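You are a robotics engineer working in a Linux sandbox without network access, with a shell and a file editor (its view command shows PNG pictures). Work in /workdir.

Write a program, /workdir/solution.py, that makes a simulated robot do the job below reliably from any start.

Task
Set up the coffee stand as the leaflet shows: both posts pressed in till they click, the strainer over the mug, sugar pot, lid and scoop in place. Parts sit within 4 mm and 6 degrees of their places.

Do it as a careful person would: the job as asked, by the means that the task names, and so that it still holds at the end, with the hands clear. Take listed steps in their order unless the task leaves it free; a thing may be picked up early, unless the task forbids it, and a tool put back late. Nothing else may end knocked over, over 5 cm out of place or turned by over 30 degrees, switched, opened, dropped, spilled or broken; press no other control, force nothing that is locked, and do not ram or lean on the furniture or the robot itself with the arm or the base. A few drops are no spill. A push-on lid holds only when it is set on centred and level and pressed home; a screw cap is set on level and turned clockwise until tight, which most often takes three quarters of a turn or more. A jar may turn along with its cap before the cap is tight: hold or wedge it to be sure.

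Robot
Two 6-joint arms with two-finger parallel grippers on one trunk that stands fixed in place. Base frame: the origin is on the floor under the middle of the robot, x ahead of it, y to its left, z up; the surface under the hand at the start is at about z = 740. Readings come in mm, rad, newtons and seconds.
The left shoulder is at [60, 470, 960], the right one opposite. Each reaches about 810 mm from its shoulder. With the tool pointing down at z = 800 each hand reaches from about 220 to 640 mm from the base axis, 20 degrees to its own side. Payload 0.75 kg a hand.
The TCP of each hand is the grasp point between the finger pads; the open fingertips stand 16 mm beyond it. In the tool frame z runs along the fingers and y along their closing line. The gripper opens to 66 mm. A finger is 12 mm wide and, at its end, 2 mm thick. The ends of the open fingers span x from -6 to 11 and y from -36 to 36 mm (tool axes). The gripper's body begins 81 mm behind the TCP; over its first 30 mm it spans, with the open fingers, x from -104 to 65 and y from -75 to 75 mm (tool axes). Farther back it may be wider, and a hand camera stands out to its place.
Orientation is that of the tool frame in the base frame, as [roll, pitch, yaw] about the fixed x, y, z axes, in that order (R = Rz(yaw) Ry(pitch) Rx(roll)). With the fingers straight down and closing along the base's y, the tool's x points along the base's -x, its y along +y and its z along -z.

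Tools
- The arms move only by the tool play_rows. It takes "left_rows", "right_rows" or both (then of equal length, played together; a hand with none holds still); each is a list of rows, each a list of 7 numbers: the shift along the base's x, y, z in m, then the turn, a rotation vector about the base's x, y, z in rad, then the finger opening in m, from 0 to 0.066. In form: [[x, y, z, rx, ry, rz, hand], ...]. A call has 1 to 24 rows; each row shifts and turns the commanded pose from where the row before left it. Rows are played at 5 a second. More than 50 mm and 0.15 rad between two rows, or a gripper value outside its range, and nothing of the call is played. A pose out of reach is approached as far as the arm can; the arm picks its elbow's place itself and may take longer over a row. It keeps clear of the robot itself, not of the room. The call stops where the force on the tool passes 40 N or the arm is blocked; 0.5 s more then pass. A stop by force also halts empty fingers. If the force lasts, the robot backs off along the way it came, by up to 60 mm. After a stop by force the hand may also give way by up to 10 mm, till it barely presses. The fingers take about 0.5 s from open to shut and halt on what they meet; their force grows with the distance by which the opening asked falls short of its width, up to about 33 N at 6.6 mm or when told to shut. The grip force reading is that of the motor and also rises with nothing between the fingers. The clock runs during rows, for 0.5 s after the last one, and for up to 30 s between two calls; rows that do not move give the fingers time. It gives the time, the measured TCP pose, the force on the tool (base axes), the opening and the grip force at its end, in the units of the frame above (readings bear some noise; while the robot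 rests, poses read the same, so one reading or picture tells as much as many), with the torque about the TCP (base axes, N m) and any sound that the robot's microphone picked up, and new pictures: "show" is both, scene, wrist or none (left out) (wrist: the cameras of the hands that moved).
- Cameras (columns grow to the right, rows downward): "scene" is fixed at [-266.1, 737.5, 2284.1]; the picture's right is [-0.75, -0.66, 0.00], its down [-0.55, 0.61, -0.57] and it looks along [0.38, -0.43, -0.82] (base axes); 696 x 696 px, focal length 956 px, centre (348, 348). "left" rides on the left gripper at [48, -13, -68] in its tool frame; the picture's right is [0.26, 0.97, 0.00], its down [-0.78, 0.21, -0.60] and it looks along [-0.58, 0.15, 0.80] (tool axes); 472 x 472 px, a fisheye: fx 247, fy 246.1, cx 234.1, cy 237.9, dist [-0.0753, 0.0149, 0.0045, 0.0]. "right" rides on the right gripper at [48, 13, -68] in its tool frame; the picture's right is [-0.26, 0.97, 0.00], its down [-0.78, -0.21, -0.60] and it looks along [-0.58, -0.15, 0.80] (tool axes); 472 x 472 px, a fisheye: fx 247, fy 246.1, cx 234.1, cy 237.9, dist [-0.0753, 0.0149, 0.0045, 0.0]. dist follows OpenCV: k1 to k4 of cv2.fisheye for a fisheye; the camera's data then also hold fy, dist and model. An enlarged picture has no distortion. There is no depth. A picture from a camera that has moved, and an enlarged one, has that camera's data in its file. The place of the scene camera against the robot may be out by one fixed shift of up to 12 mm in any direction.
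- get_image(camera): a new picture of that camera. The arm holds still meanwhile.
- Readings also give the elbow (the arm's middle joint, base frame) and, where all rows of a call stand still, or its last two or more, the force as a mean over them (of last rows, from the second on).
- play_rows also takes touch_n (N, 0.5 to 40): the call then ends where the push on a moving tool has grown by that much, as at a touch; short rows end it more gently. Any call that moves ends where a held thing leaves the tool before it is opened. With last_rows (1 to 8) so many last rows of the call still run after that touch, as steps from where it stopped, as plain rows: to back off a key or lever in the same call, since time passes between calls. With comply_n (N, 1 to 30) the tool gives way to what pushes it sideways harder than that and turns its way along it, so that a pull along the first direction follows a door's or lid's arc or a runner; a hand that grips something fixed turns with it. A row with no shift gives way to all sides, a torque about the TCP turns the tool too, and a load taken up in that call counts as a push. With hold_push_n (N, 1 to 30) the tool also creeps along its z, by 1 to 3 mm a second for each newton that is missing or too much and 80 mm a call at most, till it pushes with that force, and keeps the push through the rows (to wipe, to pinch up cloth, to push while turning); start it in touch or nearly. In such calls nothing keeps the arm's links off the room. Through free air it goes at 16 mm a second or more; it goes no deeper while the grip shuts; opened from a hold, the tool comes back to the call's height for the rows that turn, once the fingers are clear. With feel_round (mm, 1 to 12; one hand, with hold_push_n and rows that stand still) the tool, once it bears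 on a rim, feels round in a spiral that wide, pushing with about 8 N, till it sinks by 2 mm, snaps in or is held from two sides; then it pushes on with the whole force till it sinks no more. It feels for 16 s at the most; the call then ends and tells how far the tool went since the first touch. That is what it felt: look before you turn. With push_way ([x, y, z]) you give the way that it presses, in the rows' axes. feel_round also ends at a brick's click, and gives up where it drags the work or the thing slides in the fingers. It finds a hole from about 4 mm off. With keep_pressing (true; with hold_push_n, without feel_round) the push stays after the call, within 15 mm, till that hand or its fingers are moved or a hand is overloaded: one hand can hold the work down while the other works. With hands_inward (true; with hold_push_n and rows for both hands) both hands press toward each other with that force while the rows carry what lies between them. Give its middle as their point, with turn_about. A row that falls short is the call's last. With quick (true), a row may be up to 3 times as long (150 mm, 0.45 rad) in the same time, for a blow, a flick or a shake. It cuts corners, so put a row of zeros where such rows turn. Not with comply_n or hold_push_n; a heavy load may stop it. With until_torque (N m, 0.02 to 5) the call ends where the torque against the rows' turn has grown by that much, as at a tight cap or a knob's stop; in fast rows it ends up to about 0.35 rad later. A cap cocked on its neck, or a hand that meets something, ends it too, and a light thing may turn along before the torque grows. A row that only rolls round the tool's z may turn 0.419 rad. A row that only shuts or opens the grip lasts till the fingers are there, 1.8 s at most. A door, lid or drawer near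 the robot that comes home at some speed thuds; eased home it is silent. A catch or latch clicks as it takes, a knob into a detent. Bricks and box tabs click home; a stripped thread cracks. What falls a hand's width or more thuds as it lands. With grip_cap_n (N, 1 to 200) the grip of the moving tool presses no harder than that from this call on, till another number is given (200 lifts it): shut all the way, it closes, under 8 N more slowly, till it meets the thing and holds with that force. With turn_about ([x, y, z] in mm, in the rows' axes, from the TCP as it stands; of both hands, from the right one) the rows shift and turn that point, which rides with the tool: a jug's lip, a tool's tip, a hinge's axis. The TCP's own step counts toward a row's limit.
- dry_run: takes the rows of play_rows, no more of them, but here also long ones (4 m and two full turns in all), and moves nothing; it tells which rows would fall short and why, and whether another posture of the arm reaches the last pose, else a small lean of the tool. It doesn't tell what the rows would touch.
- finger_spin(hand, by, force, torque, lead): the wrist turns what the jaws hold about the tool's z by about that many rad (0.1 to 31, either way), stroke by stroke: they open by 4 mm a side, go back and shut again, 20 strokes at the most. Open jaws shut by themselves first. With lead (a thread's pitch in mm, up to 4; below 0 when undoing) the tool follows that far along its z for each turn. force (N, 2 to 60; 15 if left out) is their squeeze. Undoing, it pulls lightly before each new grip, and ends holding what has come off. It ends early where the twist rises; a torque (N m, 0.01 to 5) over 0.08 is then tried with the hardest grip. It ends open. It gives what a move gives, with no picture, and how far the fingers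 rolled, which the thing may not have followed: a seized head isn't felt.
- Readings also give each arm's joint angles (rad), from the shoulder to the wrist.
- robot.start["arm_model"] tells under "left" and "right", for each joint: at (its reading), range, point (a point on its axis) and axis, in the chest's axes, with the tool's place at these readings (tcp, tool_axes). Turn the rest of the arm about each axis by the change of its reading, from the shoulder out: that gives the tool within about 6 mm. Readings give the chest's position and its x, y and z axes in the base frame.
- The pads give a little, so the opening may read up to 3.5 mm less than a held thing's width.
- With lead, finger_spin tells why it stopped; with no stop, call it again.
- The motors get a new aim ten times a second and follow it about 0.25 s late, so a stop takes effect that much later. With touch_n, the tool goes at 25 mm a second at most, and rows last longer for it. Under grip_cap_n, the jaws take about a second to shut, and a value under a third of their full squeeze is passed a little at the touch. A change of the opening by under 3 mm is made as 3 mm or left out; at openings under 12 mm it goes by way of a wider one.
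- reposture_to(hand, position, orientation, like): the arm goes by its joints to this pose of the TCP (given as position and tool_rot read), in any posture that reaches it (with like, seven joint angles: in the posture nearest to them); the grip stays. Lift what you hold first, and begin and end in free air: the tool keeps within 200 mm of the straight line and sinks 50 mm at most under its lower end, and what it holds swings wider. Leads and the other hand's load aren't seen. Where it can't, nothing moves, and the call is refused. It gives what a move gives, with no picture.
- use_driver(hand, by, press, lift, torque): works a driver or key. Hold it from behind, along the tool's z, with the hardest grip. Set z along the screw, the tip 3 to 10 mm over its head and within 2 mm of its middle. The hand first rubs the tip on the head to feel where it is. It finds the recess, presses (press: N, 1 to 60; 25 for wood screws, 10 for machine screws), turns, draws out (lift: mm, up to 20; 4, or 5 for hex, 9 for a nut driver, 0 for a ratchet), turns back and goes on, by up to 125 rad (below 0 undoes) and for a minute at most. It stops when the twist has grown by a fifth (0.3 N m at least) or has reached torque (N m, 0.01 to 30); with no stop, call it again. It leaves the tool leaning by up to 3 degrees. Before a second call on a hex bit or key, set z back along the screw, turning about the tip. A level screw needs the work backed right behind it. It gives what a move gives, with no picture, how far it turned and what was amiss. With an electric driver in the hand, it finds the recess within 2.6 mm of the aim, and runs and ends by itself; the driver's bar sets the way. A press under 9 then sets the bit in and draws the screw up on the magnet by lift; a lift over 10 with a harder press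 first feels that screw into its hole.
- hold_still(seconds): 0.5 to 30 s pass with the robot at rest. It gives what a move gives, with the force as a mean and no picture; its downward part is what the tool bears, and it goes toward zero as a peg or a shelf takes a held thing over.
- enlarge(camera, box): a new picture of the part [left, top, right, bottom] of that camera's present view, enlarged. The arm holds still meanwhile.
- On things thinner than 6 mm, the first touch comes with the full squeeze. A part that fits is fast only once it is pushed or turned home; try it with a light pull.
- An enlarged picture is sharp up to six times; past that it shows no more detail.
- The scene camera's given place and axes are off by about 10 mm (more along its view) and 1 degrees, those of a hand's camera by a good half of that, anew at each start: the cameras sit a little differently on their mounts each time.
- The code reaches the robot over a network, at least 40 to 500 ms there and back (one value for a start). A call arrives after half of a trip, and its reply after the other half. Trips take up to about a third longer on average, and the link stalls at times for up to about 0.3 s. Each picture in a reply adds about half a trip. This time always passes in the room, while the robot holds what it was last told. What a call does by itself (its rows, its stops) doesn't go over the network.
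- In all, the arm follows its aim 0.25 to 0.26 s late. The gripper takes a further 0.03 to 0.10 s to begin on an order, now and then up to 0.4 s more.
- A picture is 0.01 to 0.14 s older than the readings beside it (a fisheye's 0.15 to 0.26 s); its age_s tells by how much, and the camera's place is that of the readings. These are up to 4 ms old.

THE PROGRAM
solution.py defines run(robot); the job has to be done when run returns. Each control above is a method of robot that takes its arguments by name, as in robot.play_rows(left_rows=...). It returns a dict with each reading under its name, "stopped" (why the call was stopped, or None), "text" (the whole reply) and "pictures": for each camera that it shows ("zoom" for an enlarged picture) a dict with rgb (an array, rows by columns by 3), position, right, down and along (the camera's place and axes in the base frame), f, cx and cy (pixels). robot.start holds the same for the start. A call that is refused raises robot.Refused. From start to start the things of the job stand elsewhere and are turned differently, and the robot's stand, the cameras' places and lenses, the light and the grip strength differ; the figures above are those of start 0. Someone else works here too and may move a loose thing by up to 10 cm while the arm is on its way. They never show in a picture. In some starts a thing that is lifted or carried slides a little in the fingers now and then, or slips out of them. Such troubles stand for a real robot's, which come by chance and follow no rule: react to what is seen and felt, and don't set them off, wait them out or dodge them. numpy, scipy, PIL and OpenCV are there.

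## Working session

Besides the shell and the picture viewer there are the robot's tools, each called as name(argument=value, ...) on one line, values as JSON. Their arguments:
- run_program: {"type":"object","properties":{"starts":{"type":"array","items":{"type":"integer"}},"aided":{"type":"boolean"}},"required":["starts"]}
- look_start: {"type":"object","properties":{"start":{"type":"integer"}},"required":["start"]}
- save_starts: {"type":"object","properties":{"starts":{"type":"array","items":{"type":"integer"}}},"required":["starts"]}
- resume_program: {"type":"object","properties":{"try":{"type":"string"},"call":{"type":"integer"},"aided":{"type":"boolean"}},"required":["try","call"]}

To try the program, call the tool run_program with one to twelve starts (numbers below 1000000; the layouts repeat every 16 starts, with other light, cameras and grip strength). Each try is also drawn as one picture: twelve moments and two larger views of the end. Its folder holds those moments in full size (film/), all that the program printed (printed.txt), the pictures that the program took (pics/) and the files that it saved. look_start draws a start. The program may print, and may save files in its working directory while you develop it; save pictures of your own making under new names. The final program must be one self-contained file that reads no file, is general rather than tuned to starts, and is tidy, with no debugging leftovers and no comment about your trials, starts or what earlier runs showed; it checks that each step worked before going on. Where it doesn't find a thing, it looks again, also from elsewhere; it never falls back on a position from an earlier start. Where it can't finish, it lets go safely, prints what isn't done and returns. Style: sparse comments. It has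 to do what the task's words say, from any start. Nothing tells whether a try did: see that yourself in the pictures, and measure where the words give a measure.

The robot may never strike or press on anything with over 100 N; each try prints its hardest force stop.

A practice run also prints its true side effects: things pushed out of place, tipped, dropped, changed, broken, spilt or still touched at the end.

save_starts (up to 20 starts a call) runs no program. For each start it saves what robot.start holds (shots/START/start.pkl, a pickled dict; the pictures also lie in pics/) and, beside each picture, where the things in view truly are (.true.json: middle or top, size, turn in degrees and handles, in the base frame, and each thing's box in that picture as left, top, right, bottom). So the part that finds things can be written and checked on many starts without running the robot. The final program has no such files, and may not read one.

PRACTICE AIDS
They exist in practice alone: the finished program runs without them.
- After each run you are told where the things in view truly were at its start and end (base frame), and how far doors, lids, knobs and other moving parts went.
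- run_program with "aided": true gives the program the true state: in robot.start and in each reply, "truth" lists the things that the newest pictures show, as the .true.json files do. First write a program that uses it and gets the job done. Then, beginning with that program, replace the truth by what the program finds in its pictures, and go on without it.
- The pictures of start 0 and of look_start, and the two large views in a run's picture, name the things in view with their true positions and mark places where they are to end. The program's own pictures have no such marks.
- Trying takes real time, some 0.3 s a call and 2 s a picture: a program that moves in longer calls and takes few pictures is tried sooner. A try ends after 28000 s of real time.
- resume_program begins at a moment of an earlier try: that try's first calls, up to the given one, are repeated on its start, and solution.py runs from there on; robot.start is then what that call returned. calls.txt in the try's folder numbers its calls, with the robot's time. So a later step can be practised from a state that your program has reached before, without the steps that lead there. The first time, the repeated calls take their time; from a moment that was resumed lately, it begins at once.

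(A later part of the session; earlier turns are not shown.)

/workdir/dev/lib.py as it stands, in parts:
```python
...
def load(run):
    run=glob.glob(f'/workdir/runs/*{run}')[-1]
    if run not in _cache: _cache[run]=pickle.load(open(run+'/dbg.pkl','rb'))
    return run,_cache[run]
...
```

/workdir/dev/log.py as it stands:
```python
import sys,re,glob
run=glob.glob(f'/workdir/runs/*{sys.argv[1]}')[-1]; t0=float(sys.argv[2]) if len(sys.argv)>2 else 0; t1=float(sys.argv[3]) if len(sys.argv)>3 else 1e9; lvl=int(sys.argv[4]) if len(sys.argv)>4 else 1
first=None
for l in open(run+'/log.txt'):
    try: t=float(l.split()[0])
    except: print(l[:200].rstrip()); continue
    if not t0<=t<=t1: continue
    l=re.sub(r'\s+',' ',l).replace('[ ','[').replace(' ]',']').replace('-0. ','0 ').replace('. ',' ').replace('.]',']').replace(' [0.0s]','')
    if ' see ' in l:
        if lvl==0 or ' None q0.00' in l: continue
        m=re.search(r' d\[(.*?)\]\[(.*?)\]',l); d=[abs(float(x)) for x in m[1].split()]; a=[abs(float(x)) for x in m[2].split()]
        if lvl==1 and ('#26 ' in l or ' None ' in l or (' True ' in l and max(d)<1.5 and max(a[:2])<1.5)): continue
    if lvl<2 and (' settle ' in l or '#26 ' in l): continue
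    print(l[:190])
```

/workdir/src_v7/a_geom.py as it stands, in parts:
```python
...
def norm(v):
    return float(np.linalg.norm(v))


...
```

run_program(starts=[86,89,93,126,142,85,80,91,82,88], aided=true)

```text
start 86: the program ran to its end; ended at 720 s after 381 calls; force stops 0; side effects: none; picture: runs/022_start86/film.png
truly, at the start (base frame, mm): stand base middle [543.0, 32.0, 752.0], turned 28.0 degrees; coffee scoop middle [501.0, 380.0, 746.0], turned 125.0 degrees; enamel mug middle [525.0, -337.0, 768.0], turned -104.0 degrees; sugar pot middle [346.0, 105.0, 763.0], turned 19.0 degrees; sugar pot lid middle [332.0, -133.0, 753.0], turned -132.0 degrees; ring yoke middle [434.0, 277.0, 755.0], turned 34.0 degrees; flannel strainer middle [589.0, -179.0, 796.0], turned -18.0 degrees; turned post middle [585.0, 315.0, 827.0], turned -94.0 degrees; turned post middle [581.0, 255.0, 827.0], turned -94.0 degrees; strainer beaker middle [596.0, -156.0, 780.0], turned -88.0 degrees; yoke rest middle [440.0, 328.0, 746.0], turned -72.0 degrees; peg block middle [581.0, 255.0, 751.0], turned -94.0 degrees
truly, at the end (base frame, mm): stand base middle [544.0, 31.0, 752.0], turned 29.0 degrees; coffee scoop middle [600.0, 104.0, 800.0], turned 29.0 degrees; enamel mug middle [518.0, 5.0, 786.0], turned 30.0 degrees; sugar pot middle [623.0, 55.0, 781.0], turned 137.0 degrees; sugar pot lid middle [623.0, 55.0, 811.0], turned -56.0 degrees; ring yoke middle [514.0, 14.0, 900.0], turned -150.0 degrees; flannel strainer middle [526.0, -7.0, 883.0], turned 30.0 degrees; turned post middle [564.0, 42.0, 829.0], turned -47.0 degrees; turned post middle [463.0, -15.0, 829.0], turned -151.0 degrees
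110 mug; 236 pot; 279 lid; 470 scoop; 520 post_a; 568 post_b; 622 yoke; 693 strainer;

start 89: the program ran to its end; ended at 668 s after 315 calls; force stops 0; side effects: none; picture: runs/022_start89/film.png
truly, at the start (base frame, mm): stand base middle [488.0, -18.0, 752.0], turned -13.0 degrees; coffee scoop middle [484.0, 97.0, 746.0], turned 79.0 degrees; enamel mug middle [421.0, -295.0, 768.0], turned 114.0 degrees; sugar pot middle [625.0, -423.0, 763.0], turned -148.0 degrees; sugar pot lid middle [276.0, -313.0, 753.0], turned 18.0 degrees; ring yoke middle [336.0, 290.0, 746.0], turned 82.0 degrees; flannel strainer middle [576.0, -278.0, 796.0], turned 19.0 degrees; turned post middle [562.0, 321.0, 827.0], turned -82.0 degrees; turned post middle [570.0, 262.0, 827.0], turned -82.0 degrees; strainer beaker middle [569.0, -255.0, 780.0], turned -51.0 degrees; yoke rest middle [465.0, 200.0, 746.0], turned -90.0 degrees
truly, at the end (base frame, mm): stand base middle [488.0, -17.0, 752.0], turned -14.0 degrees; coffee scoop middle [579.0, -3.0, 800.0], turned -15.0 degrees; enamel mug middle [451.0, -19.0, 786.0], turned -13.0 degrees; sugar pot middle [562.0, -53.0, 781.0], turned -75.0 degrees; sugar pot lid middle [562.0, -53.0, 811.0], turned -142.0 degrees; ring yoke middle [453.0, -9.0, 900.0], turned -14.0 degrees; flannel strainer middle [445.0, -32.0, 883.0], turned -14.0 degrees; turned post middle [510.0, -23.0, 829.0], turned -24.0 degrees; turned post middle [397.0, 5.0, 829.0], turned -103.0 degrees
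123 mug; 176 pot; 230 lid; 372 scoop; 442 post_a; 501 post_b; 567 yoke; 638 strainer;

start 93: the program ran to its end; ended at 1134 s after 535 calls; force stops 0; side effects: none; picture: runs/022_start93/film.png
truly, at the start (base frame, mm): stand base middle [591.0, 184.0, 752.0], turned -92.0 degrees; coffee scoop middle [726.0, 435.0, 746.0], turned -172.0 degrees; enamel mug middle [405.0, -96.0, 768.0], turned -145.0 degrees; sugar pot middle [558.0, -189.0, 763.0], turned 157.0 degrees; sugar pot lid middle [571.0, -269.0, 753.0], turned -77.0 degrees; ring yoke middle [309.0, 121.0, 746.0], turned 103.0 degrees; flannel strainer middle [522.0, -63.0, 796.0], turned 3.0 degrees; turned post middle [567.0, 481.0, 827.0], turned -83.0 degrees; turned post middle [574.0, 421.0, 827.0], turned -83.0 degrees; strainer beaker middle [521.0, -39.0, 780.0], turned -67.0 degrees
truly, at the end (base frame, mm): stand base middle [591.0, 184.0, 752.0], turned -93.0 degrees; coffee scoop middle [623.0, 98.0, 800.0], turned -93.0 degrees; enamel mug middle [583.0, 220.0, 786.0], turned -93.0 degrees; sugar pot middle [570.0, 105.0, 781.0], turned -141.0 degrees; sugar pot lid middle [571.0, 105.0, 811.0], turned 130.0 degrees; ring yoke middle [593.0, 219.0, 900.0], turned -92.0 degrees; flannel strainer middle [571.0, 221.0, 883.0], turned -93.0 degrees; turned post middle [590.0, 161.0, 829.0], turned -133.0 degrees; turned post middle [595.0, 277.0, 829.0], turned -103.0 degrees; yoke rest middle [465.0, 400.0, 746.0], turned -90.0 degrees
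122 mug; 238 pot; 345 lid; 765 scoop; 825 post_b; 878 post_a; 956 yoke; 1108 strainer;

start 126: the program ran to its end; ended at 667 s after 328 calls; force stops 0; side effects: none; picture: runs/022_start126/film.png
truly, at the start (base frame, mm): stand base middle [449.0, 149.0, 752.0], turned -12.0 degrees; coffee scoop middle [664.0, 436.0, 746.0], turned 171.0 degrees; enamel mug middle [631.0, 136.0, 768.0], turned -16.0 degrees; sugar pot middle [327.0, -13.0, 763.0], turned 117.0 degrees; sugar pot lid middle [424.0, -164.0, 753.0], turned -61.0 degrees; ring yoke middle [306.0, 388.0, 746.0], turned -136.0 degrees; flannel strainer middle [528.0, -33.0, 796.0], turned -56.0 degrees; turned post middle [609.0, 421.0, 827.0], turned -76.0 degrees; turned post middle [623.0, 362.0, 827.0], turned -76.0 degrees; strainer beaker middle [548.0, -20.0, 780.0], turned -126.0 degrees
truly, at the end (base frame, mm): stand base middle [449.0, 150.0, 752.0], turned -12.0 degrees; coffee scoop middle [539.0, 167.0, 800.0], turned -12.0 degrees; enamel mug middle [413.0, 147.0, 786.0], turned -12.0 degrees; sugar pot middle [525.0, 115.0, 781.0], turned 132.0 degrees; sugar pot lid middle [525.0, 115.0, 811.0], turned 58.0 degrees; ring yoke middle [415.0, 158.0, 900.0], turned -12.0 degrees; flannel strainer middle [409.0, 135.0, 883.0], turned -13.0 degrees; turned post middle [471.0, 145.0, 829.0], turned -138.0 degrees; turned post middle [358.0, 169.0, 829.0], turned -111.0 degrees; yoke rest middle [465.0, 400.0, 746.0], turned -90.0 degrees
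118 mug; 166 pot; 228 lid; 380 scoop; 438 post_b; 493 post_a; 561 yoke; 638 strainer;

start 142: the program ran to its end; ended at 725 s after 369 calls; force stops 0; side effects: none; picture: runs/022_start142/film.png
truly, at the start (base frame, mm): stand base middle [449.0, 149.0, 752.0], turned -12.0 degrees; coffee scoop middle [664.0, 436.0, 746.0], turned 171.0 degrees; enamel mug middle [631.0, 136.0, 768.0], turned -16.0 degrees; sugar pot middle [327.0, -13.0, 763.0], turned 117.0 degrees; sugar pot lid middle [424.0, -164.0, 753.0], turned -61.0 degrees; ring yoke middle [306.0, 388.0, 746.0], turned -136.0 degrees; flannel strainer middle [528.0, -33.0, 796.0], turned -56.0 degrees; turned post middle [609.0, 421.0, 827.0], turned -76.0 degrees; turned post middle [623.0, 362.0, 827.0], turned -76.0 degrees; strainer beaker middle [548.0, -20.0, 780.0], turned -126.0 degrees; yoke rest middle [465.0, 400.0, 746.0], turned -90.0 degrees; peg block middle [623.0, 362.0, 751.0], turned -76.0 degrees
truly, at the end (base frame, mm): stand base middle [449.0, 150.0, 752.0], turned -12.0 degrees; coffee scoop middle [539.0, 167.0, 800.0], turned -13.0 degrees; enamel mug middle [414.0, 148.0, 786.0], turned -10.0 degrees; sugar pot middle [524.0, 114.0, 781.0], turned 134.0 degrees; sugar pot lid middle [525.0, 114.0, 811.0], turned -19.0 degrees; ring yoke middle [415.0, 158.0, 900.0], turned -12.0 degrees; flannel strainer middle [413.0, 134.0, 883.0], turned -13.0 degrees; turned post middle [471.0, 145.0, 829.0], turned -123.0 degrees; turned post middle [358.0, 170.0, 829.0], turned -122.0 degrees; yoke rest middle [465.0, 400.0, 746.0], turned -90.0 degrees
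111 mug; 158 pot; 278 lid; 440 scoop; 496 post_a; 554 post_b; 621 yoke; 702 strainer;

start 85: the program ran to its end; ended at 684 s after 370 calls; force stops 0; side effects: none; picture: runs/022_start85/film.png
truly, at the start (base frame, mm): stand base middle [558.0, -22.0, 752.0], turned -87.0 degrees; coffee scoop middle [665.0, 310.0, 746.0], turned 131.0 degrees; enamel mug middle [331.0, -80.0, 768.0], turned -55.0 degrees; sugar pot middle [496.0, -302.0, 763.0], turned -30.0 degrees; sugar pot lid middle [455.0, -488.0, 753.0], turned 58.0 degrees; ring yoke middle [360.0, 237.0, 754.0], turned 176.0 degrees; flannel strainer middle [622.0, -261.0, 796.0], turned -24.0 degrees; turned post middle [561.0, 381.0, 827.0], turned -89.0 degrees; turned post middle [562.0, 321.0, 827.0], turned -89.0 degrees; yoke rest middle [423.0, 289.0, 746.0], turned -85.0 degrees; strainer beaker middle [632.0, -240.0, 780.0], turned -94.0 degrees; peg block middle [562.0, 321.0, 751.0], turned -89.0 degrees
truly, at the end (base frame, mm): stand base middle [558.0, -22.0, 752.0], turned -87.0 degrees; coffee scoop middle [599.0, -105.0, 800.0], turned -87.0 degrees; enamel mug middle [547.0, 13.0, 786.0], turned -86.0 degrees; sugar pot middle [545.0, -103.0, 781.0], turned 85.0 degrees; sugar pot lid middle [546.0, -103.0, 811.0], turned -167.0 degrees; ring yoke middle [557.0, 13.0, 900.0], turned 93.0 degrees; flannel strainer middle [535.0, 12.0, 883.0], turned -87.0 degrees; turned post middle [560.0, -45.0, 829.0], turned -37.0 degrees; turned post middle [553.0, 71.0, 829.0], turned -27.0 degrees
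98 mug; 148 pot; 194 lid; 374 scoop; 430 post_b; 477 post_a; 535 yoke; 609 strainer; 642 strainer; 665 strainer; Not done: the strainer (it was not seen in its place)

start 80: the program ran to its end; ended at 596 s after 319 calls; force stops 0; side effects: none; picture: runs/022_start80/film.png
truly, at the start (base frame, mm): stand base middle [321.0, 48.0, 752.0], turned -58.0 degrees; coffee scoop middle [595.0, 57.0, 746.0], turned 5.0 degrees; enamel mug middle [508.0, 19.0, 768.0], turned -47.0 degrees; sugar pot middle [690.0, -341.0, 763.0], turned -139.0 degrees; sugar pot lid middle [369.0, -293.0, 753.0], turned -88.0 degrees; ring yoke middle [376.0, 293.0, 754.0], turned -108.0 degrees; flannel strainer middle [518.0, -257.0, 796.0], turned -43.0 degrees; turned post middle [620.0, 359.0, 827.0], turned -100.0 degrees; turned post middle [610.0, 300.0, 827.0], turned -100.0 degrees; yoke rest middle [402.0, 258.0, 746.0], turned -66.0 degrees; strainer beaker middle [534.0, -239.0, 780.0], turned -113.0 degrees; peg block middle [610.0, 300.0, 751.0], turned -100.0 degrees
truly, at the end (base frame, mm): stand base middle [320.0, 48.0, 752.0], turned -59.0 degrees; coffee scoop middle [395.0, -6.0, 800.0], turned -59.0 degrees; enamel mug middle [294.0, 72.0, 786.0], turned -58.0 degrees; sugar pot middle [346.0, -29.0, 781.0], turned -15.0 degrees; sugar pot lid middle [346.0, -30.0, 811.0], turned -136.0 degrees; ring yoke middle [301.0, 79.0, 900.0], turned -59.0 degrees; flannel strainer middle [282.0, 68.0, 883.0], turned -58.0 degrees; turned post middle [332.0, 29.0, 829.0], turned -144.0 degrees; turned post middle [271.0, 128.0, 829.0], turned -149.0 degrees
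111 mug; 178 pot; 224 lid; 337 scoop; 397 post_b; 454 post_a; 507 yoke; 569 strainer;

start 91: the program ran to its end; ended at 853 s after 378 calls; force stops 0; side effects: none; picture: runs/022_start91/film.png
truly, at the start (base frame, mm): stand base middle [473.0, 197.0, 752.0], turned 175.0 degrees; coffee scoop middle [502.0, -41.0, 746.0], turned -144.0 degrees; enamel mug middle [326.0, 7.0, 768.0], turned 13.0 degrees; sugar pot middle [613.0, -190.0, 763.0], turned -88.0 degrees; sugar pot lid middle [651.0, -355.0, 753.0], turned -42.0 degrees; ring yoke middle [369.0, 406.0, 746.0], turned 61.0 degrees; flannel strainer middle [530.0, -160.0, 796.0], turned 0.0 degrees; turned post middle [571.0, 435.0, 827.0], turned -69.0 degrees; turned post middle [593.0, 379.0, 827.0], turned -69.0 degrees; strainer beaker middle [530.0, -136.0, 780.0], turned -70.0 degrees; yoke rest middle [465.0, 350.0, 746.0], turned -90.0 degrees
truly, at the end (base frame, mm): stand base middle [473.0, 197.0, 752.0], turned 175.0 degrees; coffee scoop middle [385.0, 169.0, 800.0], turned 175.0 degrees; enamel mug middle [509.0, 204.0, 786.0], turned 175.0 degrees; sugar pot middle [393.0, 222.0, 781.0], turned -13.0 degrees; sugar pot lid middle [392.0, 222.0, 811.0], turned 138.0 degrees; ring yoke middle [508.0, 194.0, 900.0], turned 175.0 degrees; flannel strainer middle [510.0, 218.0, 883.0], turned 176.0 degrees; turned post middle [565.0, 190.0, 829.0], turned -72.0 degrees; turned post middle [450.0, 199.0, 829.0], turned 166.0 degrees; yoke rest middle [465.0, 350.0, 746.0], turned -90.0 degrees
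128 mug; 254 pot; 378 lid; 441 scoop; 510 post_b; 578 post_a; 648 yoke; 827 strainer;

start 82: the program ran to its end; ended at 669 s after 378 calls; force stops 0; side effects: none; picture: runs/022_start82/film.png
truly, at the start (base frame, mm): stand base middle [437.0, 61.0, 752.0], turned -129.0 degrees; coffee scoop middle [633.0, 115.0, 746.0], turned 163.0 degrees; enamel mug middle [316.0, -125.0, 768.0], turned -176.0 degrees; sugar pot middle [522.0, -422.0, 763.0], turned -21.0 degrees; sugar pot lid middle [402.0, -279.0, 753.0], turned 9.0 degrees; ring yoke middle [403.0, 276.0, 754.0], turned 163.0 degrees; flannel strainer middle [520.0, -166.0, 796.0], turned -54.0 degrees; turned post middle [627.0, 340.0, 827.0], turned -91.0 degrees; turned post middle [626.0, 280.0, 827.0], turned -91.0 degrees; yoke rest middle [465.0, 300.0, 746.0], turned -90.0 degrees; strainer beaker middle [539.0, -152.0, 780.0], turned -124.0 degrees; peg block middle [626.0, 280.0, 751.0], turned -91.0 degrees
truly, at the end (base frame, mm): stand base middle [437.0, 61.0, 752.0], turned -129.0 degrees; coffee scoop middle [411.0, -27.0, 800.0], turned -129.0 degrees; enamel mug middle [451.0, 94.0, 786.0], turned -130.0 degrees; sugar pot middle [372.0, 11.0, 781.0], turned 166.0 degrees; sugar pot lid middle [372.0, 10.0, 811.0], turned 167.0 degrees; ring yoke middle [459.0, 88.0, 900.0], turned -129.0 degrees; flannel strainer middle [442.0, 103.0, 883.0], turned -130.0 degrees; turned post middle [422.0, 43.0, 829.0], turned -130.0 degrees; turned post middle [496.0, 133.0, 829.0], turned -110.0 degrees
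104 mug; 160 pot; 207 lid; 394 scoop; 444 post_a; 487 post_b; 546 yoke; 599 strainer; 628 strainer; 651 strainer; Not done: the strainer (it was not seen in its place)

start 88: the program ran to its end; ended at 925 s after 402 calls; force stops 0; side effects: none; picture: runs/022_start88/film.png
truly, at the start (base frame, mm): stand base middle [438.0, -39.0, 752.0], turned 162.0 degrees; coffee scoop middle [635.0, 30.0, 746.0], turned 137.0 degrees; enamel mug middle [608.0, -385.0, 768.0], turned 22.0 degrees; sugar pot middle [633.0, -120.0, 763.0], turned -55.0 degrees; sugar pot lid middle [412.0, -354.0, 753.0], turned 107.0 degrees; ring yoke middle [437.0, 240.0, 757.0], turned -130.0 degrees; flannel strainer middle [540.0, -248.0, 796.0], turned -30.0 degrees; turned post middle [666.0, 338.0, 827.0], turned -107.0 degrees; turned post middle [648.0, 280.0, 827.0], turned -107.0 degrees; strainer beaker middle [552.0, -228.0, 780.0], turned -100.0 degrees
truly, at the end (base frame, mm): stand base middle [438.0, -39.0, 752.0], turned 163.0 degrees; coffee scoop middle [346.0, -48.0, 800.0], turned 163.0 degrees; enamel mug middle [474.0, -40.0, 786.0], turned 163.0 degrees; sugar pot middle [367.0, 4.0, 781.0], turned -95.0 degrees; sugar pot lid middle [368.0, 4.0, 811.0], turned -77.0 degrees; ring yoke middle [471.0, -49.0, 900.0], turned 163.0 degrees; flannel strainer middle [477.0, -25.0, 883.0], turned 162.0 degrees; turned post middle [416.0, -32.0, 829.0], turned -38.0 degrees; turned post middle [526.0, -67.0, 829.0], turned -88.0 degrees
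138 mug; 194 pot; 257 lid; 524 scoop; 611 post_b; 671 post_a; 736 yoke; 892 strainer;
```

```bash
cd /workdir && ls runs/022_start85; python3 dev/log.py 022_start85 585 700 2 | grep -v "settle\|stair" | cut -c1-190 | tail -62
```

```text
calls.txt
dbg.pkl
film
film.png
log.txt
pics
printed.txt
solution.py
 621.7 #342 see post_b p342 True q0.76 c56 d[0.2 -0.1 0.3][0 0.2 0] err[9.5 4.8 0.4] true[560.0, -45.0, 829.0] yaw-37/-86 tilt0/0 
 621.7 #342 see yoke p342 True q0.94 c82 d[0 -0.2 0.4][-0.1 -0.3 0.1] err[9 5 0.6] true[557.0, 13.0, 900.0] yaw93/-86 tilt0/0 
 621.7 #342 see strainer p342 True q0.80 c130 d[0.8 -0.5 0.3][0.2 0.3 0] err[10.5 4.2 0.5] true[535.0, 12.0, 883.0] yaw-87/-87 tilt0/0 
 631.7 #346 see base p346 True q0.93 c114 d[0.4 0.5 0.2][0 -0.1 -0] err[9.5 4.9 0] true[558.0, -22.0, 752.0] yaw-87/-86 tilt0/0 
 631.7 #346 see mug p346 True q0.69 c93 d[-0.4 0.3 -0.2][0.1 -0.4 0] err[9.3 4.5 -0.1] true[547.0, 13.0, 786.0] yaw-86/-86 tilt0/0 
 631.7 #346 see lid p346 True q0.97 c51 d[-0.1 0.1 -0.2][0 0.1 -0] err[9.9 4.2 0.1] true[546.0, -103.0, 811.0] yaw-167/133 tilt0/0 
 631.7 #346 see scoop p346 True q0.97 c54 d[-0.1 0.3 -0.4][-0.1 -0.1 0.3] err[10.6 5.1 -0.2] true[599.0, -105.0, 800.0] yaw-87/-87 tilt0/0 
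 631.7 #346 see post_b p346 True q0.80 c39 d[-0.2 0.3 -0.2][0.1 -0.1 0] err[9.1 5.1 -0.1] true[560.0, -45.0, 829.0] yaw-37/-86 tilt0/0 
 631.7 #346 see yoke p346 True q0.91 c54 d[0.3 0.1 -0.8][-0.2 0.4 -0.1] err[9.2 5.2 -0.2] true[557.0, 13.0, 900.0] yaw93/-86 tilt0/0 
 631.7 #346 see strainer p346 True q0.89 c49 d[-0.1 0.6 0.1][0.3 -0.3 0] err[10.6 5.2 -0.2] true[535.0, 12.0, 883.0] yaw-87/-87 tilt0/0 
 631.7 #346 PLAN strainer left cost1.3 w11.9 gc0.4 lean38>38 to yoke[566.2 18.2 905.6] 
 641.7 #350 see base p350 True q0.97 c90 d[0.2 0.8 0.3][0.1 0 0.1] err[9.5 5.1 0] true[558.0, -22.0, 752.0] yaw-87/-86 tilt0/0 
 641.7 #350 see mug p350 True q0.56 c92 d[0.2 0 0.2][0 -0.1 0.1] err[9.5 4.6 0.1] true[547.0, 13.0, 786.0] yaw-86/-86 tilt0/0 
 641.7 #350 see lid p350 True q0.95 c34 d[-0.1 0 -0][0 0 -0] err[9.9 4.4 0.1] true[546.0, -103.0, 811.0] yaw-167/133 tilt0/0 
 641.7 #350 see scoop p350 True q0.86 c23 d[-0.1 -0.1 0][0 0 -0] err[10.6 5.2 -0] true[599.0, -105.0, 800.0] yaw-87/-87 tilt0/0 
 641.7 #350 see post_a p350 True q0.88 c20 d[-0.2 0.1 -0.1][-0.1 0 0] err[8.6 5.1 0] true[553.0, 71.0, 829.0] yaw-27/-86 tilt0/0 
 641.7 #350 see post_b p350 True q0.58 c23 d[0 0 0.1][0 0 0] err[9.2 5.3 0.1] true[560.0, -45.0, 829.0] yaw-37/-86 tilt0/0 
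 641.7 #350 see yoke p350 True q0.91 c79 d[0 0.2 0.3][0 -0.2 -0.3] err[9 5.5 0.3] true[557.0, 13.0, 900.0] yaw93/-86 tilt0/0 
 641.7 #351 see strainer p351 True q0.94 c200 d[-0.7 -0.7 0.1][-0.1 0.3 0.4] err[9.7 4.6 0.4] true[535.0, 12.0, 883.0] yaw-87/-86 tilt0/0 
 641.7 #351 SETBACK the strainer is in its place after all 
 641.7 #351 ===== strainer 
 645.6 #353 see base p353 True q0.99 c143 d[0.2 -0.6 -0.4][0 0.1 0] err[9.6 5.1 -0.1] true[558.0, -22.0, 752.0] yaw-87/-86 tilt0/0 
 645.6 #353 see mug p353 True q0.79 c246 d[0.3 0.1 0][0.1 0.4 0.1] err[10.1 4.6 0] true[547.0, 13.0, 786.0] yaw-86/-86 tilt0/0 
 645.6 #353 see lid p353 True q0.93 c53 d[0.3 -0.1 0.2][0 -0.1 0] err[10.5 4.2 0.1] true[546.0, -103.0, 811.0] yaw-167/133 tilt0/0 
 645.6 #353 see scoop p353 True q0.89 c42 d[0.2 -0.2 0.3][0 0.1 0] err[11.2 5 0] true[599.0, -105.0, 800.0] yaw-87/-87 tilt0/0 
 645.6 #353 see post_a p353 True q0.83 c29 d[0.2 0 0.3][-0.1 0.1 -0] err[9.1 5.2 0.1] true[553.0, 71.0, 829.0] yaw-27/-86 tilt0/0 
 645.6 #353 see post_b p353 True q0.75 c56 d[0.2 -0.2 0.2][0 0.1 0] err[9.7 5.2 0.2] true[560.0, -45.0, 829.0] yaw-37/-86 tilt0/0 
 645.6 #353 see yoke p353 True q0.96 c86 d[-0.2 0 0.2][0.1 -0.2 0.5] err[9.2 5.4 0.4] true[557.0, 13.0, 900.0] yaw93/-86 tilt0/0 
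 645.6 #353 see strainer p353 True q0.80 c128 d[0.8 0 -0.1][-0.1 -0.1 -0.5] err[10.8 4.5 0.3] true[535.0, 12.0, 883.0] yaw-87/-86 tilt0/0 
 655.4 #357 see base p357 True q0.92 c113 d[0 -0.2 -0.2][-0.1 -0.1 -0.1] err[9.5 5.1 -0] true[558.0, -22.0, 752.0] yaw-87/-86 tilt0/0 
 655.4 #357 see mug p357 True q0.68 c98 d[-0.4 0.3 -0.2][0.1 -0.1 0] err[9.5 4.9 -0.1] true[547.0, 13.0, 786.0] yaw-86/-86 tilt0/0 
 655.4 #357 see lid p357 True q0.97 c51 d[-0.1 0.1 -0.2][0 0.1 -0] err[10.1 4.4 0] true[546.0, -103.0, 811.0] yaw-167/133 tilt0/0 
 655.4 #357 see scoop p357 True q0.96 c54 d[0 0.3 -0.4][0 -0.1 0.1] err[10.9 5.3 -0.2] true[599.0, -105.0, 800.0] yaw-87/-87 tilt0/0 
 655.4 #357 see post_b p357 True q0.83 c39 d[-0.2 0.3 -0.2][0.1 -0.1 0] err[9.3 5.4 -0.1] true[560.0, -45.0, 829.0] yaw-37/-86 tilt0/0 
 655.4 #357 see yoke p357 True q0.90 c54 d[0.3 0 -0.8][-0.2 0.3 -0.3] err[9.4 5.5 -0.2] true[557.0, 13.0, 900.0] yaw93/-86 tilt0/0 
 655.4 #357 see strainer p357 True q0.89 c51 d[-0.1 0.7 0.1][0.2 -0.3 0] err[10.8 5.6 -0.2] true[535.0, 12.0, 883.0] yaw-87/-87 tilt0/0 
 655.4 #357 PLAN strainer left cost1.3 w11.9 gc0.4 lean38>38 to yoke[566.4 18.5 905.6] 
 665.1 #361 see base p361 True q0.98 c85 d[0 0.5 0.1][0.1 0 0] err[9.6 5.3 0] true[558.0, -22.0, 752.0] yaw-87/-86 tilt0/0 
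 665.1 #361 see mug p361 True q0.55 c87 d[-0.1 -0.3 0.2][-0.1 -0.1 -0] err[9.4 4.9 0.1] true[547.0, 13.0, 786.0] yaw-86/-86 tilt0/0 
 665.1 #361 see lid p361 True q0.95 c34 d[-0.1 0 -0][0 0 -0] err[10.1 4.6 0.1] true[546.0, -103.0, 811.0] yaw-167/133 tilt0/0 
 665.1 #361 see scoop p361 True q0.92 c23 d[-0.2 -0.1 0][0 0 0] err[10.8 5.4 -0.1] true[599.0, -105.0, 800.0] yaw-87/-86 tilt0/0 
 665.1 #361 see post_a p361 True q0.86 c21 d[-0.1 0 -0.1][-0.1 -0.1 0] err[8.7 5.4 -0] true[553.0, 71.0, 829.0] yaw-27/-86 tilt0/0 
 665.1 #361 see post_b p361 True q0.63 c23 d[0 0 0.1][0 0 0] err[9.4 5.5 0.1] true[560.0, -45.0, 829.0] yaw-37/-86 tilt0/0 
 665.1 #361 see yoke p361 True q0.90 c80 d[-0.1 0.1 0.3][0.1 -0.3 -0.2] err[9.2 5.6 0.3] true[557.0, 13.0, 900.0] yaw93/-86 tilt0/0 
 665.1 #362 see strainer p362 True q0.95 c202 d[-0.6 -0.8 0][-0.1 0.3 0.5] err[9.9 4.8 0.4] true[535.0, 12.0, 883.0] yaw-87/-86 tilt0/0 
 665.1 #362 SETBACK the strainer is in its place after all 
 665.1 #362 ===== strainer 
 669.1 #364 see base p364 True q0.98 c140 d[0 -0.3 -0.8][0 0.1 0] err[9.7 5.3 -0.2] true[558.0, -22.0, 752.0] yaw-87/-86 tilt0/0 
 669.1 #364 see mug p364 True q0.78 c243 d[0.4 0.1 0.1][0.1 0.3 0.1] err[10 4.9 0.1] true[547.0, 13.0, 786.0] yaw-86/-86 tilt0/0 
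 669.1 #364 see lid p364 True q0.93 c53 d[0.2 -0.1 0.1][0 -0.1 0] err[10.6 4.4 0] true[546.0, -103.0, 811.0] yaw-167/134 tilt0/0 
 669.1 #364 see scoop p364 True q0.89 c42 d[0.2 -0.2 0.3][0 0.1 -0] err[11.3 5.2 -0.1] true[599.0, -105.0, 800.0] yaw-87/-86 tilt0/0 
 669.1 #364 see post_a p364 True q0.84 c29 d[0.2 0 0.2][0 0.1 -0] err[9.1 5.3 0.1] true[553.0, 71.0, 829.0] yaw-27/-86 tilt0/0 
 669.1 #364 see post_b p364 True q0.76 c55 d[0.1 -0.2 0.2][-0.1 0.1 -0] err[9.8 5.3 0.1] true[560.0, -45.0, 829.0] yaw-37/-86 tilt0/0 
 669.1 #364 see yoke p364 True q0.93 c85 d[-0.2 0 0.2][0.1 -0.2 0.4] err[9.3 5.5 0.3] true[557.0, 13.0, 900.0] yaw93/-86 tilt0/1 
 669.1 #364 see strainer p364 True q0.80 c130 d[0.8 0 -0.1][-0.1 0.1 -0.4] err[10.8 4.7 0.2] true[535.0, 12.0, 883.0] yaw-87/-86 tilt0/0 
 678.9 #368 see base p368 True q0.93 c113 d[0.1 -0.4 0.1][0 -0.1 -0.1] err[9.6 5.2 0] true[558.0, -22.0, 752.0] yaw-87/-86 tilt0/0 
 678.9 #368 see mug p368 True q0.67 c98 d[-0.3 0.2 -0.2][0 -0.2 0] err[9.4 5 -0] true[547.0, 13.0, 786.0] yaw-86/-86 tilt0/0 
 678.9 #368 see lid p368 True q0.97 c51 d[-0.1 0.1 -0.2][0 0.1 -0] err[10.2 4.4 0.1] true[546.0, -103.0, 811.0] yaw-167/133 tilt0/0 
 678.9 #368 see scoop p368 True q0.97 c55 d[0 0.3 -0.4][0 -0.1 -0.1] err[11 5.3 -0.1] true[599.0, -105.0, 800.0] yaw-87/-87 tilt0/0 
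 678.9 #368 see post_b p368 True q0.82 c40 d[-0.2 0.3 -0.1][0.1 0 0] err[9.3 5.4 -0] true[560.0, -45.0, 829.0] yaw-37/-86 tilt0/0 
 678.9 #368 see yoke p368 True q0.91 c53 d[0.3 0.1 -0.6][-0.2 0.4 -0.2] err[9.4 5.6 -0.1] true[557.0, 13.0, 900.0] yaw93/-86 tilt0/0 
 678.9 #368 see strainer p368 True q0.88 c50 d[-0.1 0.7 0.1][0.3 -0.3 0] err[10.8 5.6 0] true[535.0, 12.0, 883.0] yaw-87/-87 tilt0/0 
```

```bash
cd /workdir && python3 dev/log.py 022_start82 590 700 2 | grep  "strainer\|yoke\|====" | cut -c1-190 | tail -32
```

```text
 593.7 #343 see strainer* p343 True q0.65 c113 d[-0.1 -0.2 0.3][-0.1 -0.2 -0.2] err[1.7 -5.4 1.4] true[443.0, 103.0, 882.0] yaw-130/-130 tilt1/1 
 593.7 #343 see yoke p343 True q0.82 c20 d[0.2 0 0.2][-0.1 -0.2 0] err[1.2 -5.8 0.3] true[459.0, 88.0, 900.0] yaw-129/-130 tilt1/0 
 598.6 #346 see yoke p346 True q0.98 c37 d[0.8 0.6 -0.2][-0.1 0.1 -0.3] err[1.6 -5.3 0.3] true[459.0, 88.0, 900.0] yaw-129/-130 tilt0/0 
 598.6 #346 see strainer p346 True q0.88 c180 d[0.8 -0.8 1.2][0.4 0.3 0.5] err[2.9 -5.3 0.5] true[442.0, 103.0, 883.0] yaw-130/-130 tilt0/0 
 598.6 #346 ===== strainer 
 608.9 #350 see yoke p350 True q0.96 c95 d[-0.2 0.3 -0.2][0 0 0.4] err[1.9 -5.1 0.1] true[459.0, 88.0, 900.0] yaw-129/-130 tilt0/0 
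 608.9 #350 see strainer p350 True q0.82 c136 d[-0.6 -0.1 -0.7][-0.1 -0.1 -0.9] err[3 -5.1 -0.6] true[442.0, 103.0, 883.0] yaw-130/-131 tilt0/0 
 618.8 #354 see yoke p354 True q0.94 c95 d[0 0 -0][-0.3 -0.2 0] err[1.8 -5.2 0.1] true[459.0, 88.0, 900.0] yaw-129/-130 tilt0/0 
 618.8 #354 see strainer p354 True q0.86 c82 d[1.3 1 0.3][-0.1 0.1 -0] err[4.2 -4.3 -0.3] true[442.0, 103.0, 883.0] yaw-130/-130 tilt0/0 
 618.8 #354 PLAN strainer left cost0.0 w11.9 gc0.0 lean0>0 to yoke[460.9 82.9 905.9] 
 628.5 #358 see yoke p358 True q0.91 c41 d[-0.2 0.4 -0.1][0.1 0.3 0] err[1.6 -5 0.1] true[459.0, 88.0, 900.0] yaw-129/-130 tilt0/0 
 628.5 #359 see strainer p359 True q0.80 c198 d[-1.2 -0.7 0.5][-0.3 0.4 0.2] err[2.4 -5 0.1] true[442.0, 103.0, 883.0] yaw-130/-130 tilt0/1 
 628.5 #359 SETBACK the strainer is in its place after all 
 628.5 #359 ===== strainer 
 631.7 #361 see yoke p361 True q0.94 c103 d[0 -0.1 0.1][0 0 -0] err[1.9 -5 0.1] true[459.0, 88.0, 900.0] yaw-129/-130 tilt0/0 
 631.7 #361 see strainer p361 True q0.83 c141 d[-0.1 -0.1 -0.4][0.3 -0.6 -0.1] err[2.9 -5.1 -0.6] true[442.0, 103.0, 883.0] yaw-130/-130 tilt0/0 
 641.3 #365 see yoke p365 True q0.94 c94 d[0 -0.2 -0.1][-0.2 -0.3 0] err[1.8 -5.4 0.1] true[459.0, 88.0, 900.0] yaw-129/-130 tilt0/0 
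 641.3 #365 see strainer p365 True q0.86 c79 d[1.3 1 0.3][0 0.2 -0.1] err[4.1 -4.5 -0.4] true[442.0, 103.0, 883.0] yaw-130/-130 tilt0/0 
 641.3 #365 PLAN strainer left cost0.0 w11.9 gc0.0 lean0>0 to yoke[460.8 82.7 905.9] 
 650.9 #369 see yoke p369 True q0.93 c40 d[-0.1 0.5 -0.1][0 0.3 -0] err[1.6 -5.1 0.2] true[459.0, 88.0, 900.0] yaw-129/-130 tilt0/0 
 650.9 #370 see strainer p370 True q0.80 c198 d[-1.2 -0.8 0.5][-0.3 0.4 0.3] err[2.4 -5.2 0.1] true[442.0, 103.0, 883.0] yaw-130/-130 tilt0/1 
 650.9 #370 SETBACK the strainer is in its place after all 
 650.9 #370 ===== strainer 
 654.2 #372 see yoke p372 True q0.95 c107 d[0 -0.1 0.1][0.1 0 0] err[1.7 -5.2 0.1] true[459.0, 88.0, 900.0] yaw-129/-130 tilt0/0 
 654.2 #372 see strainer p372 True q0.82 c142 d[-0.1 -0.1 -0.4][0.4 -0.6 -0.2] err[2.7 -5.2 -0.5] true[442.0, 103.0, 883.0] yaw-130/-130 tilt0/0 
 663.9 #376 see yoke p376 True q0.93 c95 d[0 -0.2 -0][-0.2 -0.3 0] err[1.8 -5.4 0.2] true[459.0, 88.0, 900.0] yaw-129/-130 tilt0/0 
 663.9 #376 see strainer p376 True q0.87 c79 d[1.2 1 0.3][-0.1 0.2 -0.1] err[4 -4.5 -0.3] true[442.0, 103.0, 883.0] yaw-130/-130 tilt0/0 
```

```bash
cd /workdir && export OMP_NUM_THREADS=1 OPENBLAS_NUM_THREADS=1 && cat > dev/final.py <<'E'
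import sys,glob,pickle,os,re,math,numpy as np
N={'stand base':'base','coffee scoop':'scoop','enamel mug':'mug','sugar pot':'pot','sugar pot lid':'lid','ring yoke':'yoke','flannel strainer':'strainer','turned post':'post'}
NOM=dict(mug=(-35,0,786,(0,-10),360),pot=(80,-18,781,(0,0),0),lid=(80,-18,811,(0,0),0),scoop=(85,36,800,(0,0),360),yoke=(-35,0,900,(0,0),180),strainer=(-35,0,883,(0,-24),360))
def R(a): a=math.radians(a); return np.array([[math.cos(a),-math.sin(a)],[math.sin(a),math.cos(a)]])
def judge(tr):
    b=tr['base'][0]; o=[]; ok=True
    for n in ('mug','pot','lid','scoop','post','yoke','strainer'):
        if n not in tr: o.append(n+' ?'); ok=False; continue
        for c,yaw in tr[n]:
            if n=='post':
                p=R(-b[1])@(np.array(c[:2])-b[0][:2]); e=min((p-(x,0) for x in(-93,23)),key=np.linalg.norm); dz=c[2]-829; dy=0
            else:
                x,y,z,off,f=NOM[n]; e=R(-b[1])@(np.array(c[:2])-R(yaw)@off-b[0][:2])-(x,y); dz=c[2]-z; dy=(yaw-b[1]+f/2)%f-f/2 if f else 0
            bad=np.linalg.norm(e)>4 or abs(dz)>(0.6 if n=='post' else 2) or abs(dy)>6; ok&=not bad
            o.append(f'{n[:5]} {np.linalg.norm(e):.1f}'+(f'[{e[0]:.1f} {e[1]:.1f}]' if n=='strainer' else '')+(f'z{dz:+.0f}' if dz else '')+(f'@{dy:+.0f}' if abs(dy)>1 else '')+'!!'*bool(bad))
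    return ('OK  ' if ok else 'BAD ')+' '.join(o)
if __name__=='__main__':
  for pat in sys.argv[1:]:
    for r in sorted(glob.glob(f'/workdir/runs/{pat}*')):
        if not os.path.exists(r+'/dbg.pkl'): continue
        tr={}
        for n,k,rep,p in pickle.load(open(r+'/dbg.pkl','rb'))['replies']:
            new={}
            for t in rep.get('truth') or []:
                if t['name'] in N: new.setdefault(N[t['name']],[]).append((t['centre'],t['yaw']))
            if len(new.get('post',[0,0]))<2: del new['post']
            tr.update(new)
        if 'base' in tr: print(r.split('/')[-1],judge(tr))
E
python3 dev/final.py 012 013 014 018 019 022; grep -h -A6 "down" runs/022_start85/log.txt | tail -12 | cut -c1-170;  grep -h -B3 -A3 "down" runs/022_start82/log.txt | tail -7 | cut -c1-170
```

```text
012_start16 OK  mug 0.9 pot 2.2 lid 2.9 scoop 0.5 post 0.7 post 1.1 yoke 0.0 strai 2.1[0.5 2.1]@-2
012_start26 OK  mug 0.6 pot 0.5 lid 1.8 scoop 0.6 post 0.3 post 0.6 yoke 0.4 strai 0.9[-0.2 -0.8]
012_start27 OK  mug 0.9 pot 1.3 lid 0.9 scoop 1.0 post 0.4 post 0.1 yoke 0.1 strai 1.0[-0.5 0.8]
012_start31 OK  mug 1.4 pot 2.1 lid 2.1 scoop 0.8 post 0.6 post 0.6 yoke 0.2 strai 2.3[-0.6 2.3]@+2
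013_start1 OK  mug 1.9 pot 1.5 lid 2.2 scoop 0.3 post 0.6 post 0.9 yoke 0.9 strai 2.1[1.6 1.3]
013_start2 OK  mug 0.9 pot 0.7 lid 0.7 scoop 0.6 post 0.5 post 0.5 yoke 1.0 strai 3.4[-1.6 3.0]
013_start3 BAD mug 1.9 pot 1.1 lid 420.3z-58!! scoop 1.3 post 0.4 post 0.4 yoke 0.4 strai 1.0[-1.0 0.3]
013_start4 OK  mug 1.0 pot 1.3 lid 2.5 scoop 0.6 post 0.4 post 0.1 yoke 0.1 strai 3.0[-0.4 3.0]
014_start12 OK  mug 0.7 pot 1.7 lid 0.9 scoop 1.7@-2 post 0.2 post 0.7 yoke 1.0 strai 1.6[1.6 0.2]@+2
014_start3 OK  mug 2.1 pot 0.3 lid 1.7 scoop 0.7 post 1.1 post 1.2 yoke 1.1 strai 1.3[1.3 0.2]
014_start5 BAD mug 0.9 pot 1.2 lid 2.2 scoop 1.2 post 0.2 post 0.2 yoke 1.0 strai 262.8[255.6 61.3]z-87@+63!!
014_start8 OK  mug 0.7 pot 0.5 lid 0.5 scoop 0.0 post 0.2 post 0.6 yoke 0.3 strai 1.3[-1.2 -0.4]
018_start48 OK  mug 0.4 pot 0.4 lid 1.4 scoop 1.1 post 1.0 post 1.3 yoke 0.6 strai 3.5[0.2 3.5]
018_start53 OK  mug 0.5 pot 1.2 lid 1.9 scoop 1.1 post 0.6 post 0.5 yoke 1.1 strai 1.6[-0.7 1.4]
018_start54 OK  mug 1.3 pot 1.6 lid 1.6 scoop 0.3 post 0.2 post 0.4 yoke 0.6 strai 2.0[1.7 -1.0]
018_start55 BAD mug 1.1 pot 0.2 lid 1.2 scoop 0.7 post 0.8 post 0.4 yoke 262.4z-154@+81!! strai 266.5[229.1 -136.1]z-127@-69!!
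018_start57 OK  mug 1.1 pot 0.3 lid 0.3 scoop 0.7 post 0.5 post 0.6 yoke 0.5 strai 2.5[-0.7 -2.4]
018_start58 OK  mug 1.1 pot 0.5 lid 1.5 scoop 1.4 post 0.7 post 0.6 yoke 1.2 strai 2.8[-2.8 -0.0]
018_start59 OK  mug 0.3 pot 2.1 lid 2.1 scoop 0.6 post 0.7 post 0.1 yoke 1.0 strai 1.7[-1.5 0.8]
018_start61 OK  mug 0.5 pot 1.1 lid 1.6 scoop 0.5 post 0.2 post 0.2 yoke 1.0 strai 2.4[2.3 -0.7]
019_start65 OK  mug 0.7 pot 1.8 lid 0.8 scoop 1.2 post 0.6 post 0.9 yoke 0.4 strai 2.1[-1.8 1.0]
019_start66 OK  mug 0.9 pot 1.6 lid 1.6 scoop 0.9 post 1.0 post 0.9 yoke 1.0 strai 1.8[-1.7 -0.6]
019_start67 OK  mug 0.8 pot 1.7 lid 1.9 scoop 0.9 post 0.7 post 0.4 yoke 1.0 strai 0.9[0.9 0.3]
019_start68 OK  mug 1.0 pot 1.1 lid 2.1 scoop 0.6 post 0.4 post 0.9 yoke 1.5 strai 2.1[-2.1 0.1]@+2
019_start70 BAD mug 0.2 pot 0.3 lid 1.3 scoop 1.6@+169!! post 0.7 post 1.2 yoke 0.4 strai 2.8[-2.7 0.8]
019_start71 OK  mug 1.7 pot 2.0 lid 2.7 scoop 1.0 post 0.5 post 0.2 yoke 0.4 strai 1.5[-1.5 -0.2]
019_start72 OK  mug 0.7 pot 0.5 lid 1.7 scoop 1.0 post 0.2 post 0.5 yoke 0.3 strai 1.7[0.9 1.5]
019_start74 OK  mug 1.0 pot 0.6 lid 1.6 scoop 1.1 post 0.7 post 1.0 yoke 0.6 strai 2.2[0.1 2.2]
019_start76 OK  mug 0.7 pot 2.0 lid 1.6 scoop 1.3 post 0.4 post 1.1 yoke 0.4 strai 3.0[2.0 2.2]
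019_start77 OK  mug 0.5 pot 2.2 lid 3.2 scoop 1.5 post 0.2 post 0.2 yoke 0.2 strai 2.6[-1.7 -2.0]
019_start78 OK  mug 1.4 pot 1.5 lid 1.5 scoop 0.6 post 0.5 post 0.7 yoke 0.8 strai 0.3[0.2 0.2]
019_start79 OK  mug 0.5 pot 1.8 lid 2.7 scoop 0.8 post 0.6 post 1.0 yoke 0.2 strai 1.9[0.3 -1.9]
022_start126 OK  mug 0.6 pot 1.7 lid 1.7 scoop 0.8 post 0.5 post 0.3 yoke 0.8 strai 1.2[-0.6 1.0]
022_start142 OK  mug 1.1@+2 pot 1.8 lid 2.3 scoop 0.8 post 0.5 post 0.7 yoke 0.8 strai 3.6[3.5 0.9]
022_start80 OK  mug 0.9 pot 0.9 lid 0.3 scoop 0.5 post 0.7 post 1.1 yoke 1.4 strai 2.7[-2.1 1.7]
022_start82 OK  mug 0.7 pot 1.1 lid 0.7 scoop 0.9 post 0.5 post 0.5 yoke 0.2 strai 1.5[-0.4 1.5]
022_start85 OK  mug 1.1 pot 0.8 lid 1.8 scoop 0.6 post 0.8 post 0.2 yoke 0.8 strai 2.8[-0.2 2.8]
022_start86 OK  mug 0.5 pot 1.0 lid 1.0 scoop 0.9 post 0.2 post 1.0 yoke 0.6 strai 0.7[0.4 -0.5]
022_start88 OK  mug 0.5 pot 2.4 lid 2.7 scoop 0.6 post 0.3 post 1.2 yoke 0.5 strai 2.4[2.2 -0.8]
022_start89 OK  mug 1.1 pot 1.1 lid 1.1 scoop 0.4 post 0.5 post 0.9 yoke 1.1 strai 3.2[-3.1 -1.0]
022_start91 OK  mug 0.3 pot 1.9 lid 2.9 scoop 0.5 post 1.3 post 0.1 yoke 0.1 strai 0.5[-0.4 -0.1]
022_start93 OK  mug 0.5 pot 1.2 lid 2.2 scoop 0.9 post 0.2 post 0.9 yoke 0.2 strai 2.3[-0.9 2.1]
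 529.1 #294    see post_a p294 None q0.83 c7 d[-0.  0. -0.][0. 0. 0.] err[8.3 5.4 0. ] true[553.0, 71.0, 829.0] yaw-27/-86 tilt0/0
 529.1 #294    see post_b p294 None q0.00 c0 d[0. 0. 0.][0. 0. 0.] err[9.  5.7 0.1] true[560.0, -45.0, 829.0] yaw-37/-86 tilt0/0
 529.1 #294 seen [ 0.4 -0.2  0.9  0.1 -0.2  0.2]
 531.5 #295   grip 64.5 -> 64.6 f[-6.5  7.3 -1.6] [0.0s]
--
 602.5 #332 down 1.2 [0.4 2.3 5.4]
 603.5 #334    see strainer* p334 False q0.88 c162 d[0. 0. 0.][0. 0. 0.] err[6.7 4.8 0.9] true[536.0, 12.0, 882.0] yaw-87/-87 tilt2/0
 603.5 #334    see strainer* p334 True q0.92 c158 d[ 0.1 -0.4  1.6][ 0.  -1.4 -0.4] err[7.4 4.5 1.9] true[536.0, 12.0, 882.0] yaw-87/-87 tilt2/2
 603.5 #334    see base p334 None q0.94 c12 d[-0.  0. -0.][ 0. -0. -0.] err[8.7 4.7 0. ] true[558.0, -22.0, 752.0] yaw-87/-87 tilt0/0
 603.5 #334    see yoke p334 True q0.98 c99 d[ 0.3 -0.1  0.6][ 0.3 -1.6 -0.3] err[7.7 5.  0.6] true[557.0, 13.0, 900.0] yaw93/-86 tilt2/1
 603.5 #334 seen [ 2.  -0.4  2.1  0.2 -1.7 -0.3]
 605.6 #335   grip 27.9 -> 28.3 f[-1.8 -2.6 -1.6] [0.0s]
 585.9 #338    see yoke p338 None q0.87 c11 d[-0. -0.  0.][-0.  0.  0.] err[ 2.1 -5.9  0.2] true[458.0, 88.0, 900.0] yaw-129/-130 tilt0/0
 588.2 #339   stair 1.0 [-0.2 -0.2]
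 590.2 #340 entry -3.1 [1.2 0.5] [-4.5 -8.1 -0.8]
 592.7 #341 down 1.4 [1.5 3.2 4.9]
 593.7 #343    see strainer* p343 True q0.65 c113 d[-0.1 -0.2  0.3][-0.1 -0.2 -0.2] err[ 1.7 -5.4  1.4] true[443.0, 103.0, 882.0] yaw-130/-130 tilt1/1
 593.7 #343    see base p343 True q1.00 c26 d[-0.2  0.1 -0.1][ 0.   0.  -0.1] err[ 1.1 -5.  -0.1] true[437.0, 61.0, 752.0] yaw-129/-130 tilt0/0
 593.7 #343    see yoke p343 True q0.82 c20 d[0.2 0.  0.2][-0.1 -0.2  0. ] err[ 1.2 -5.8  0.3] true[459.0, 88.0, 900.0] yaw-129/-130 tilt1/0
```

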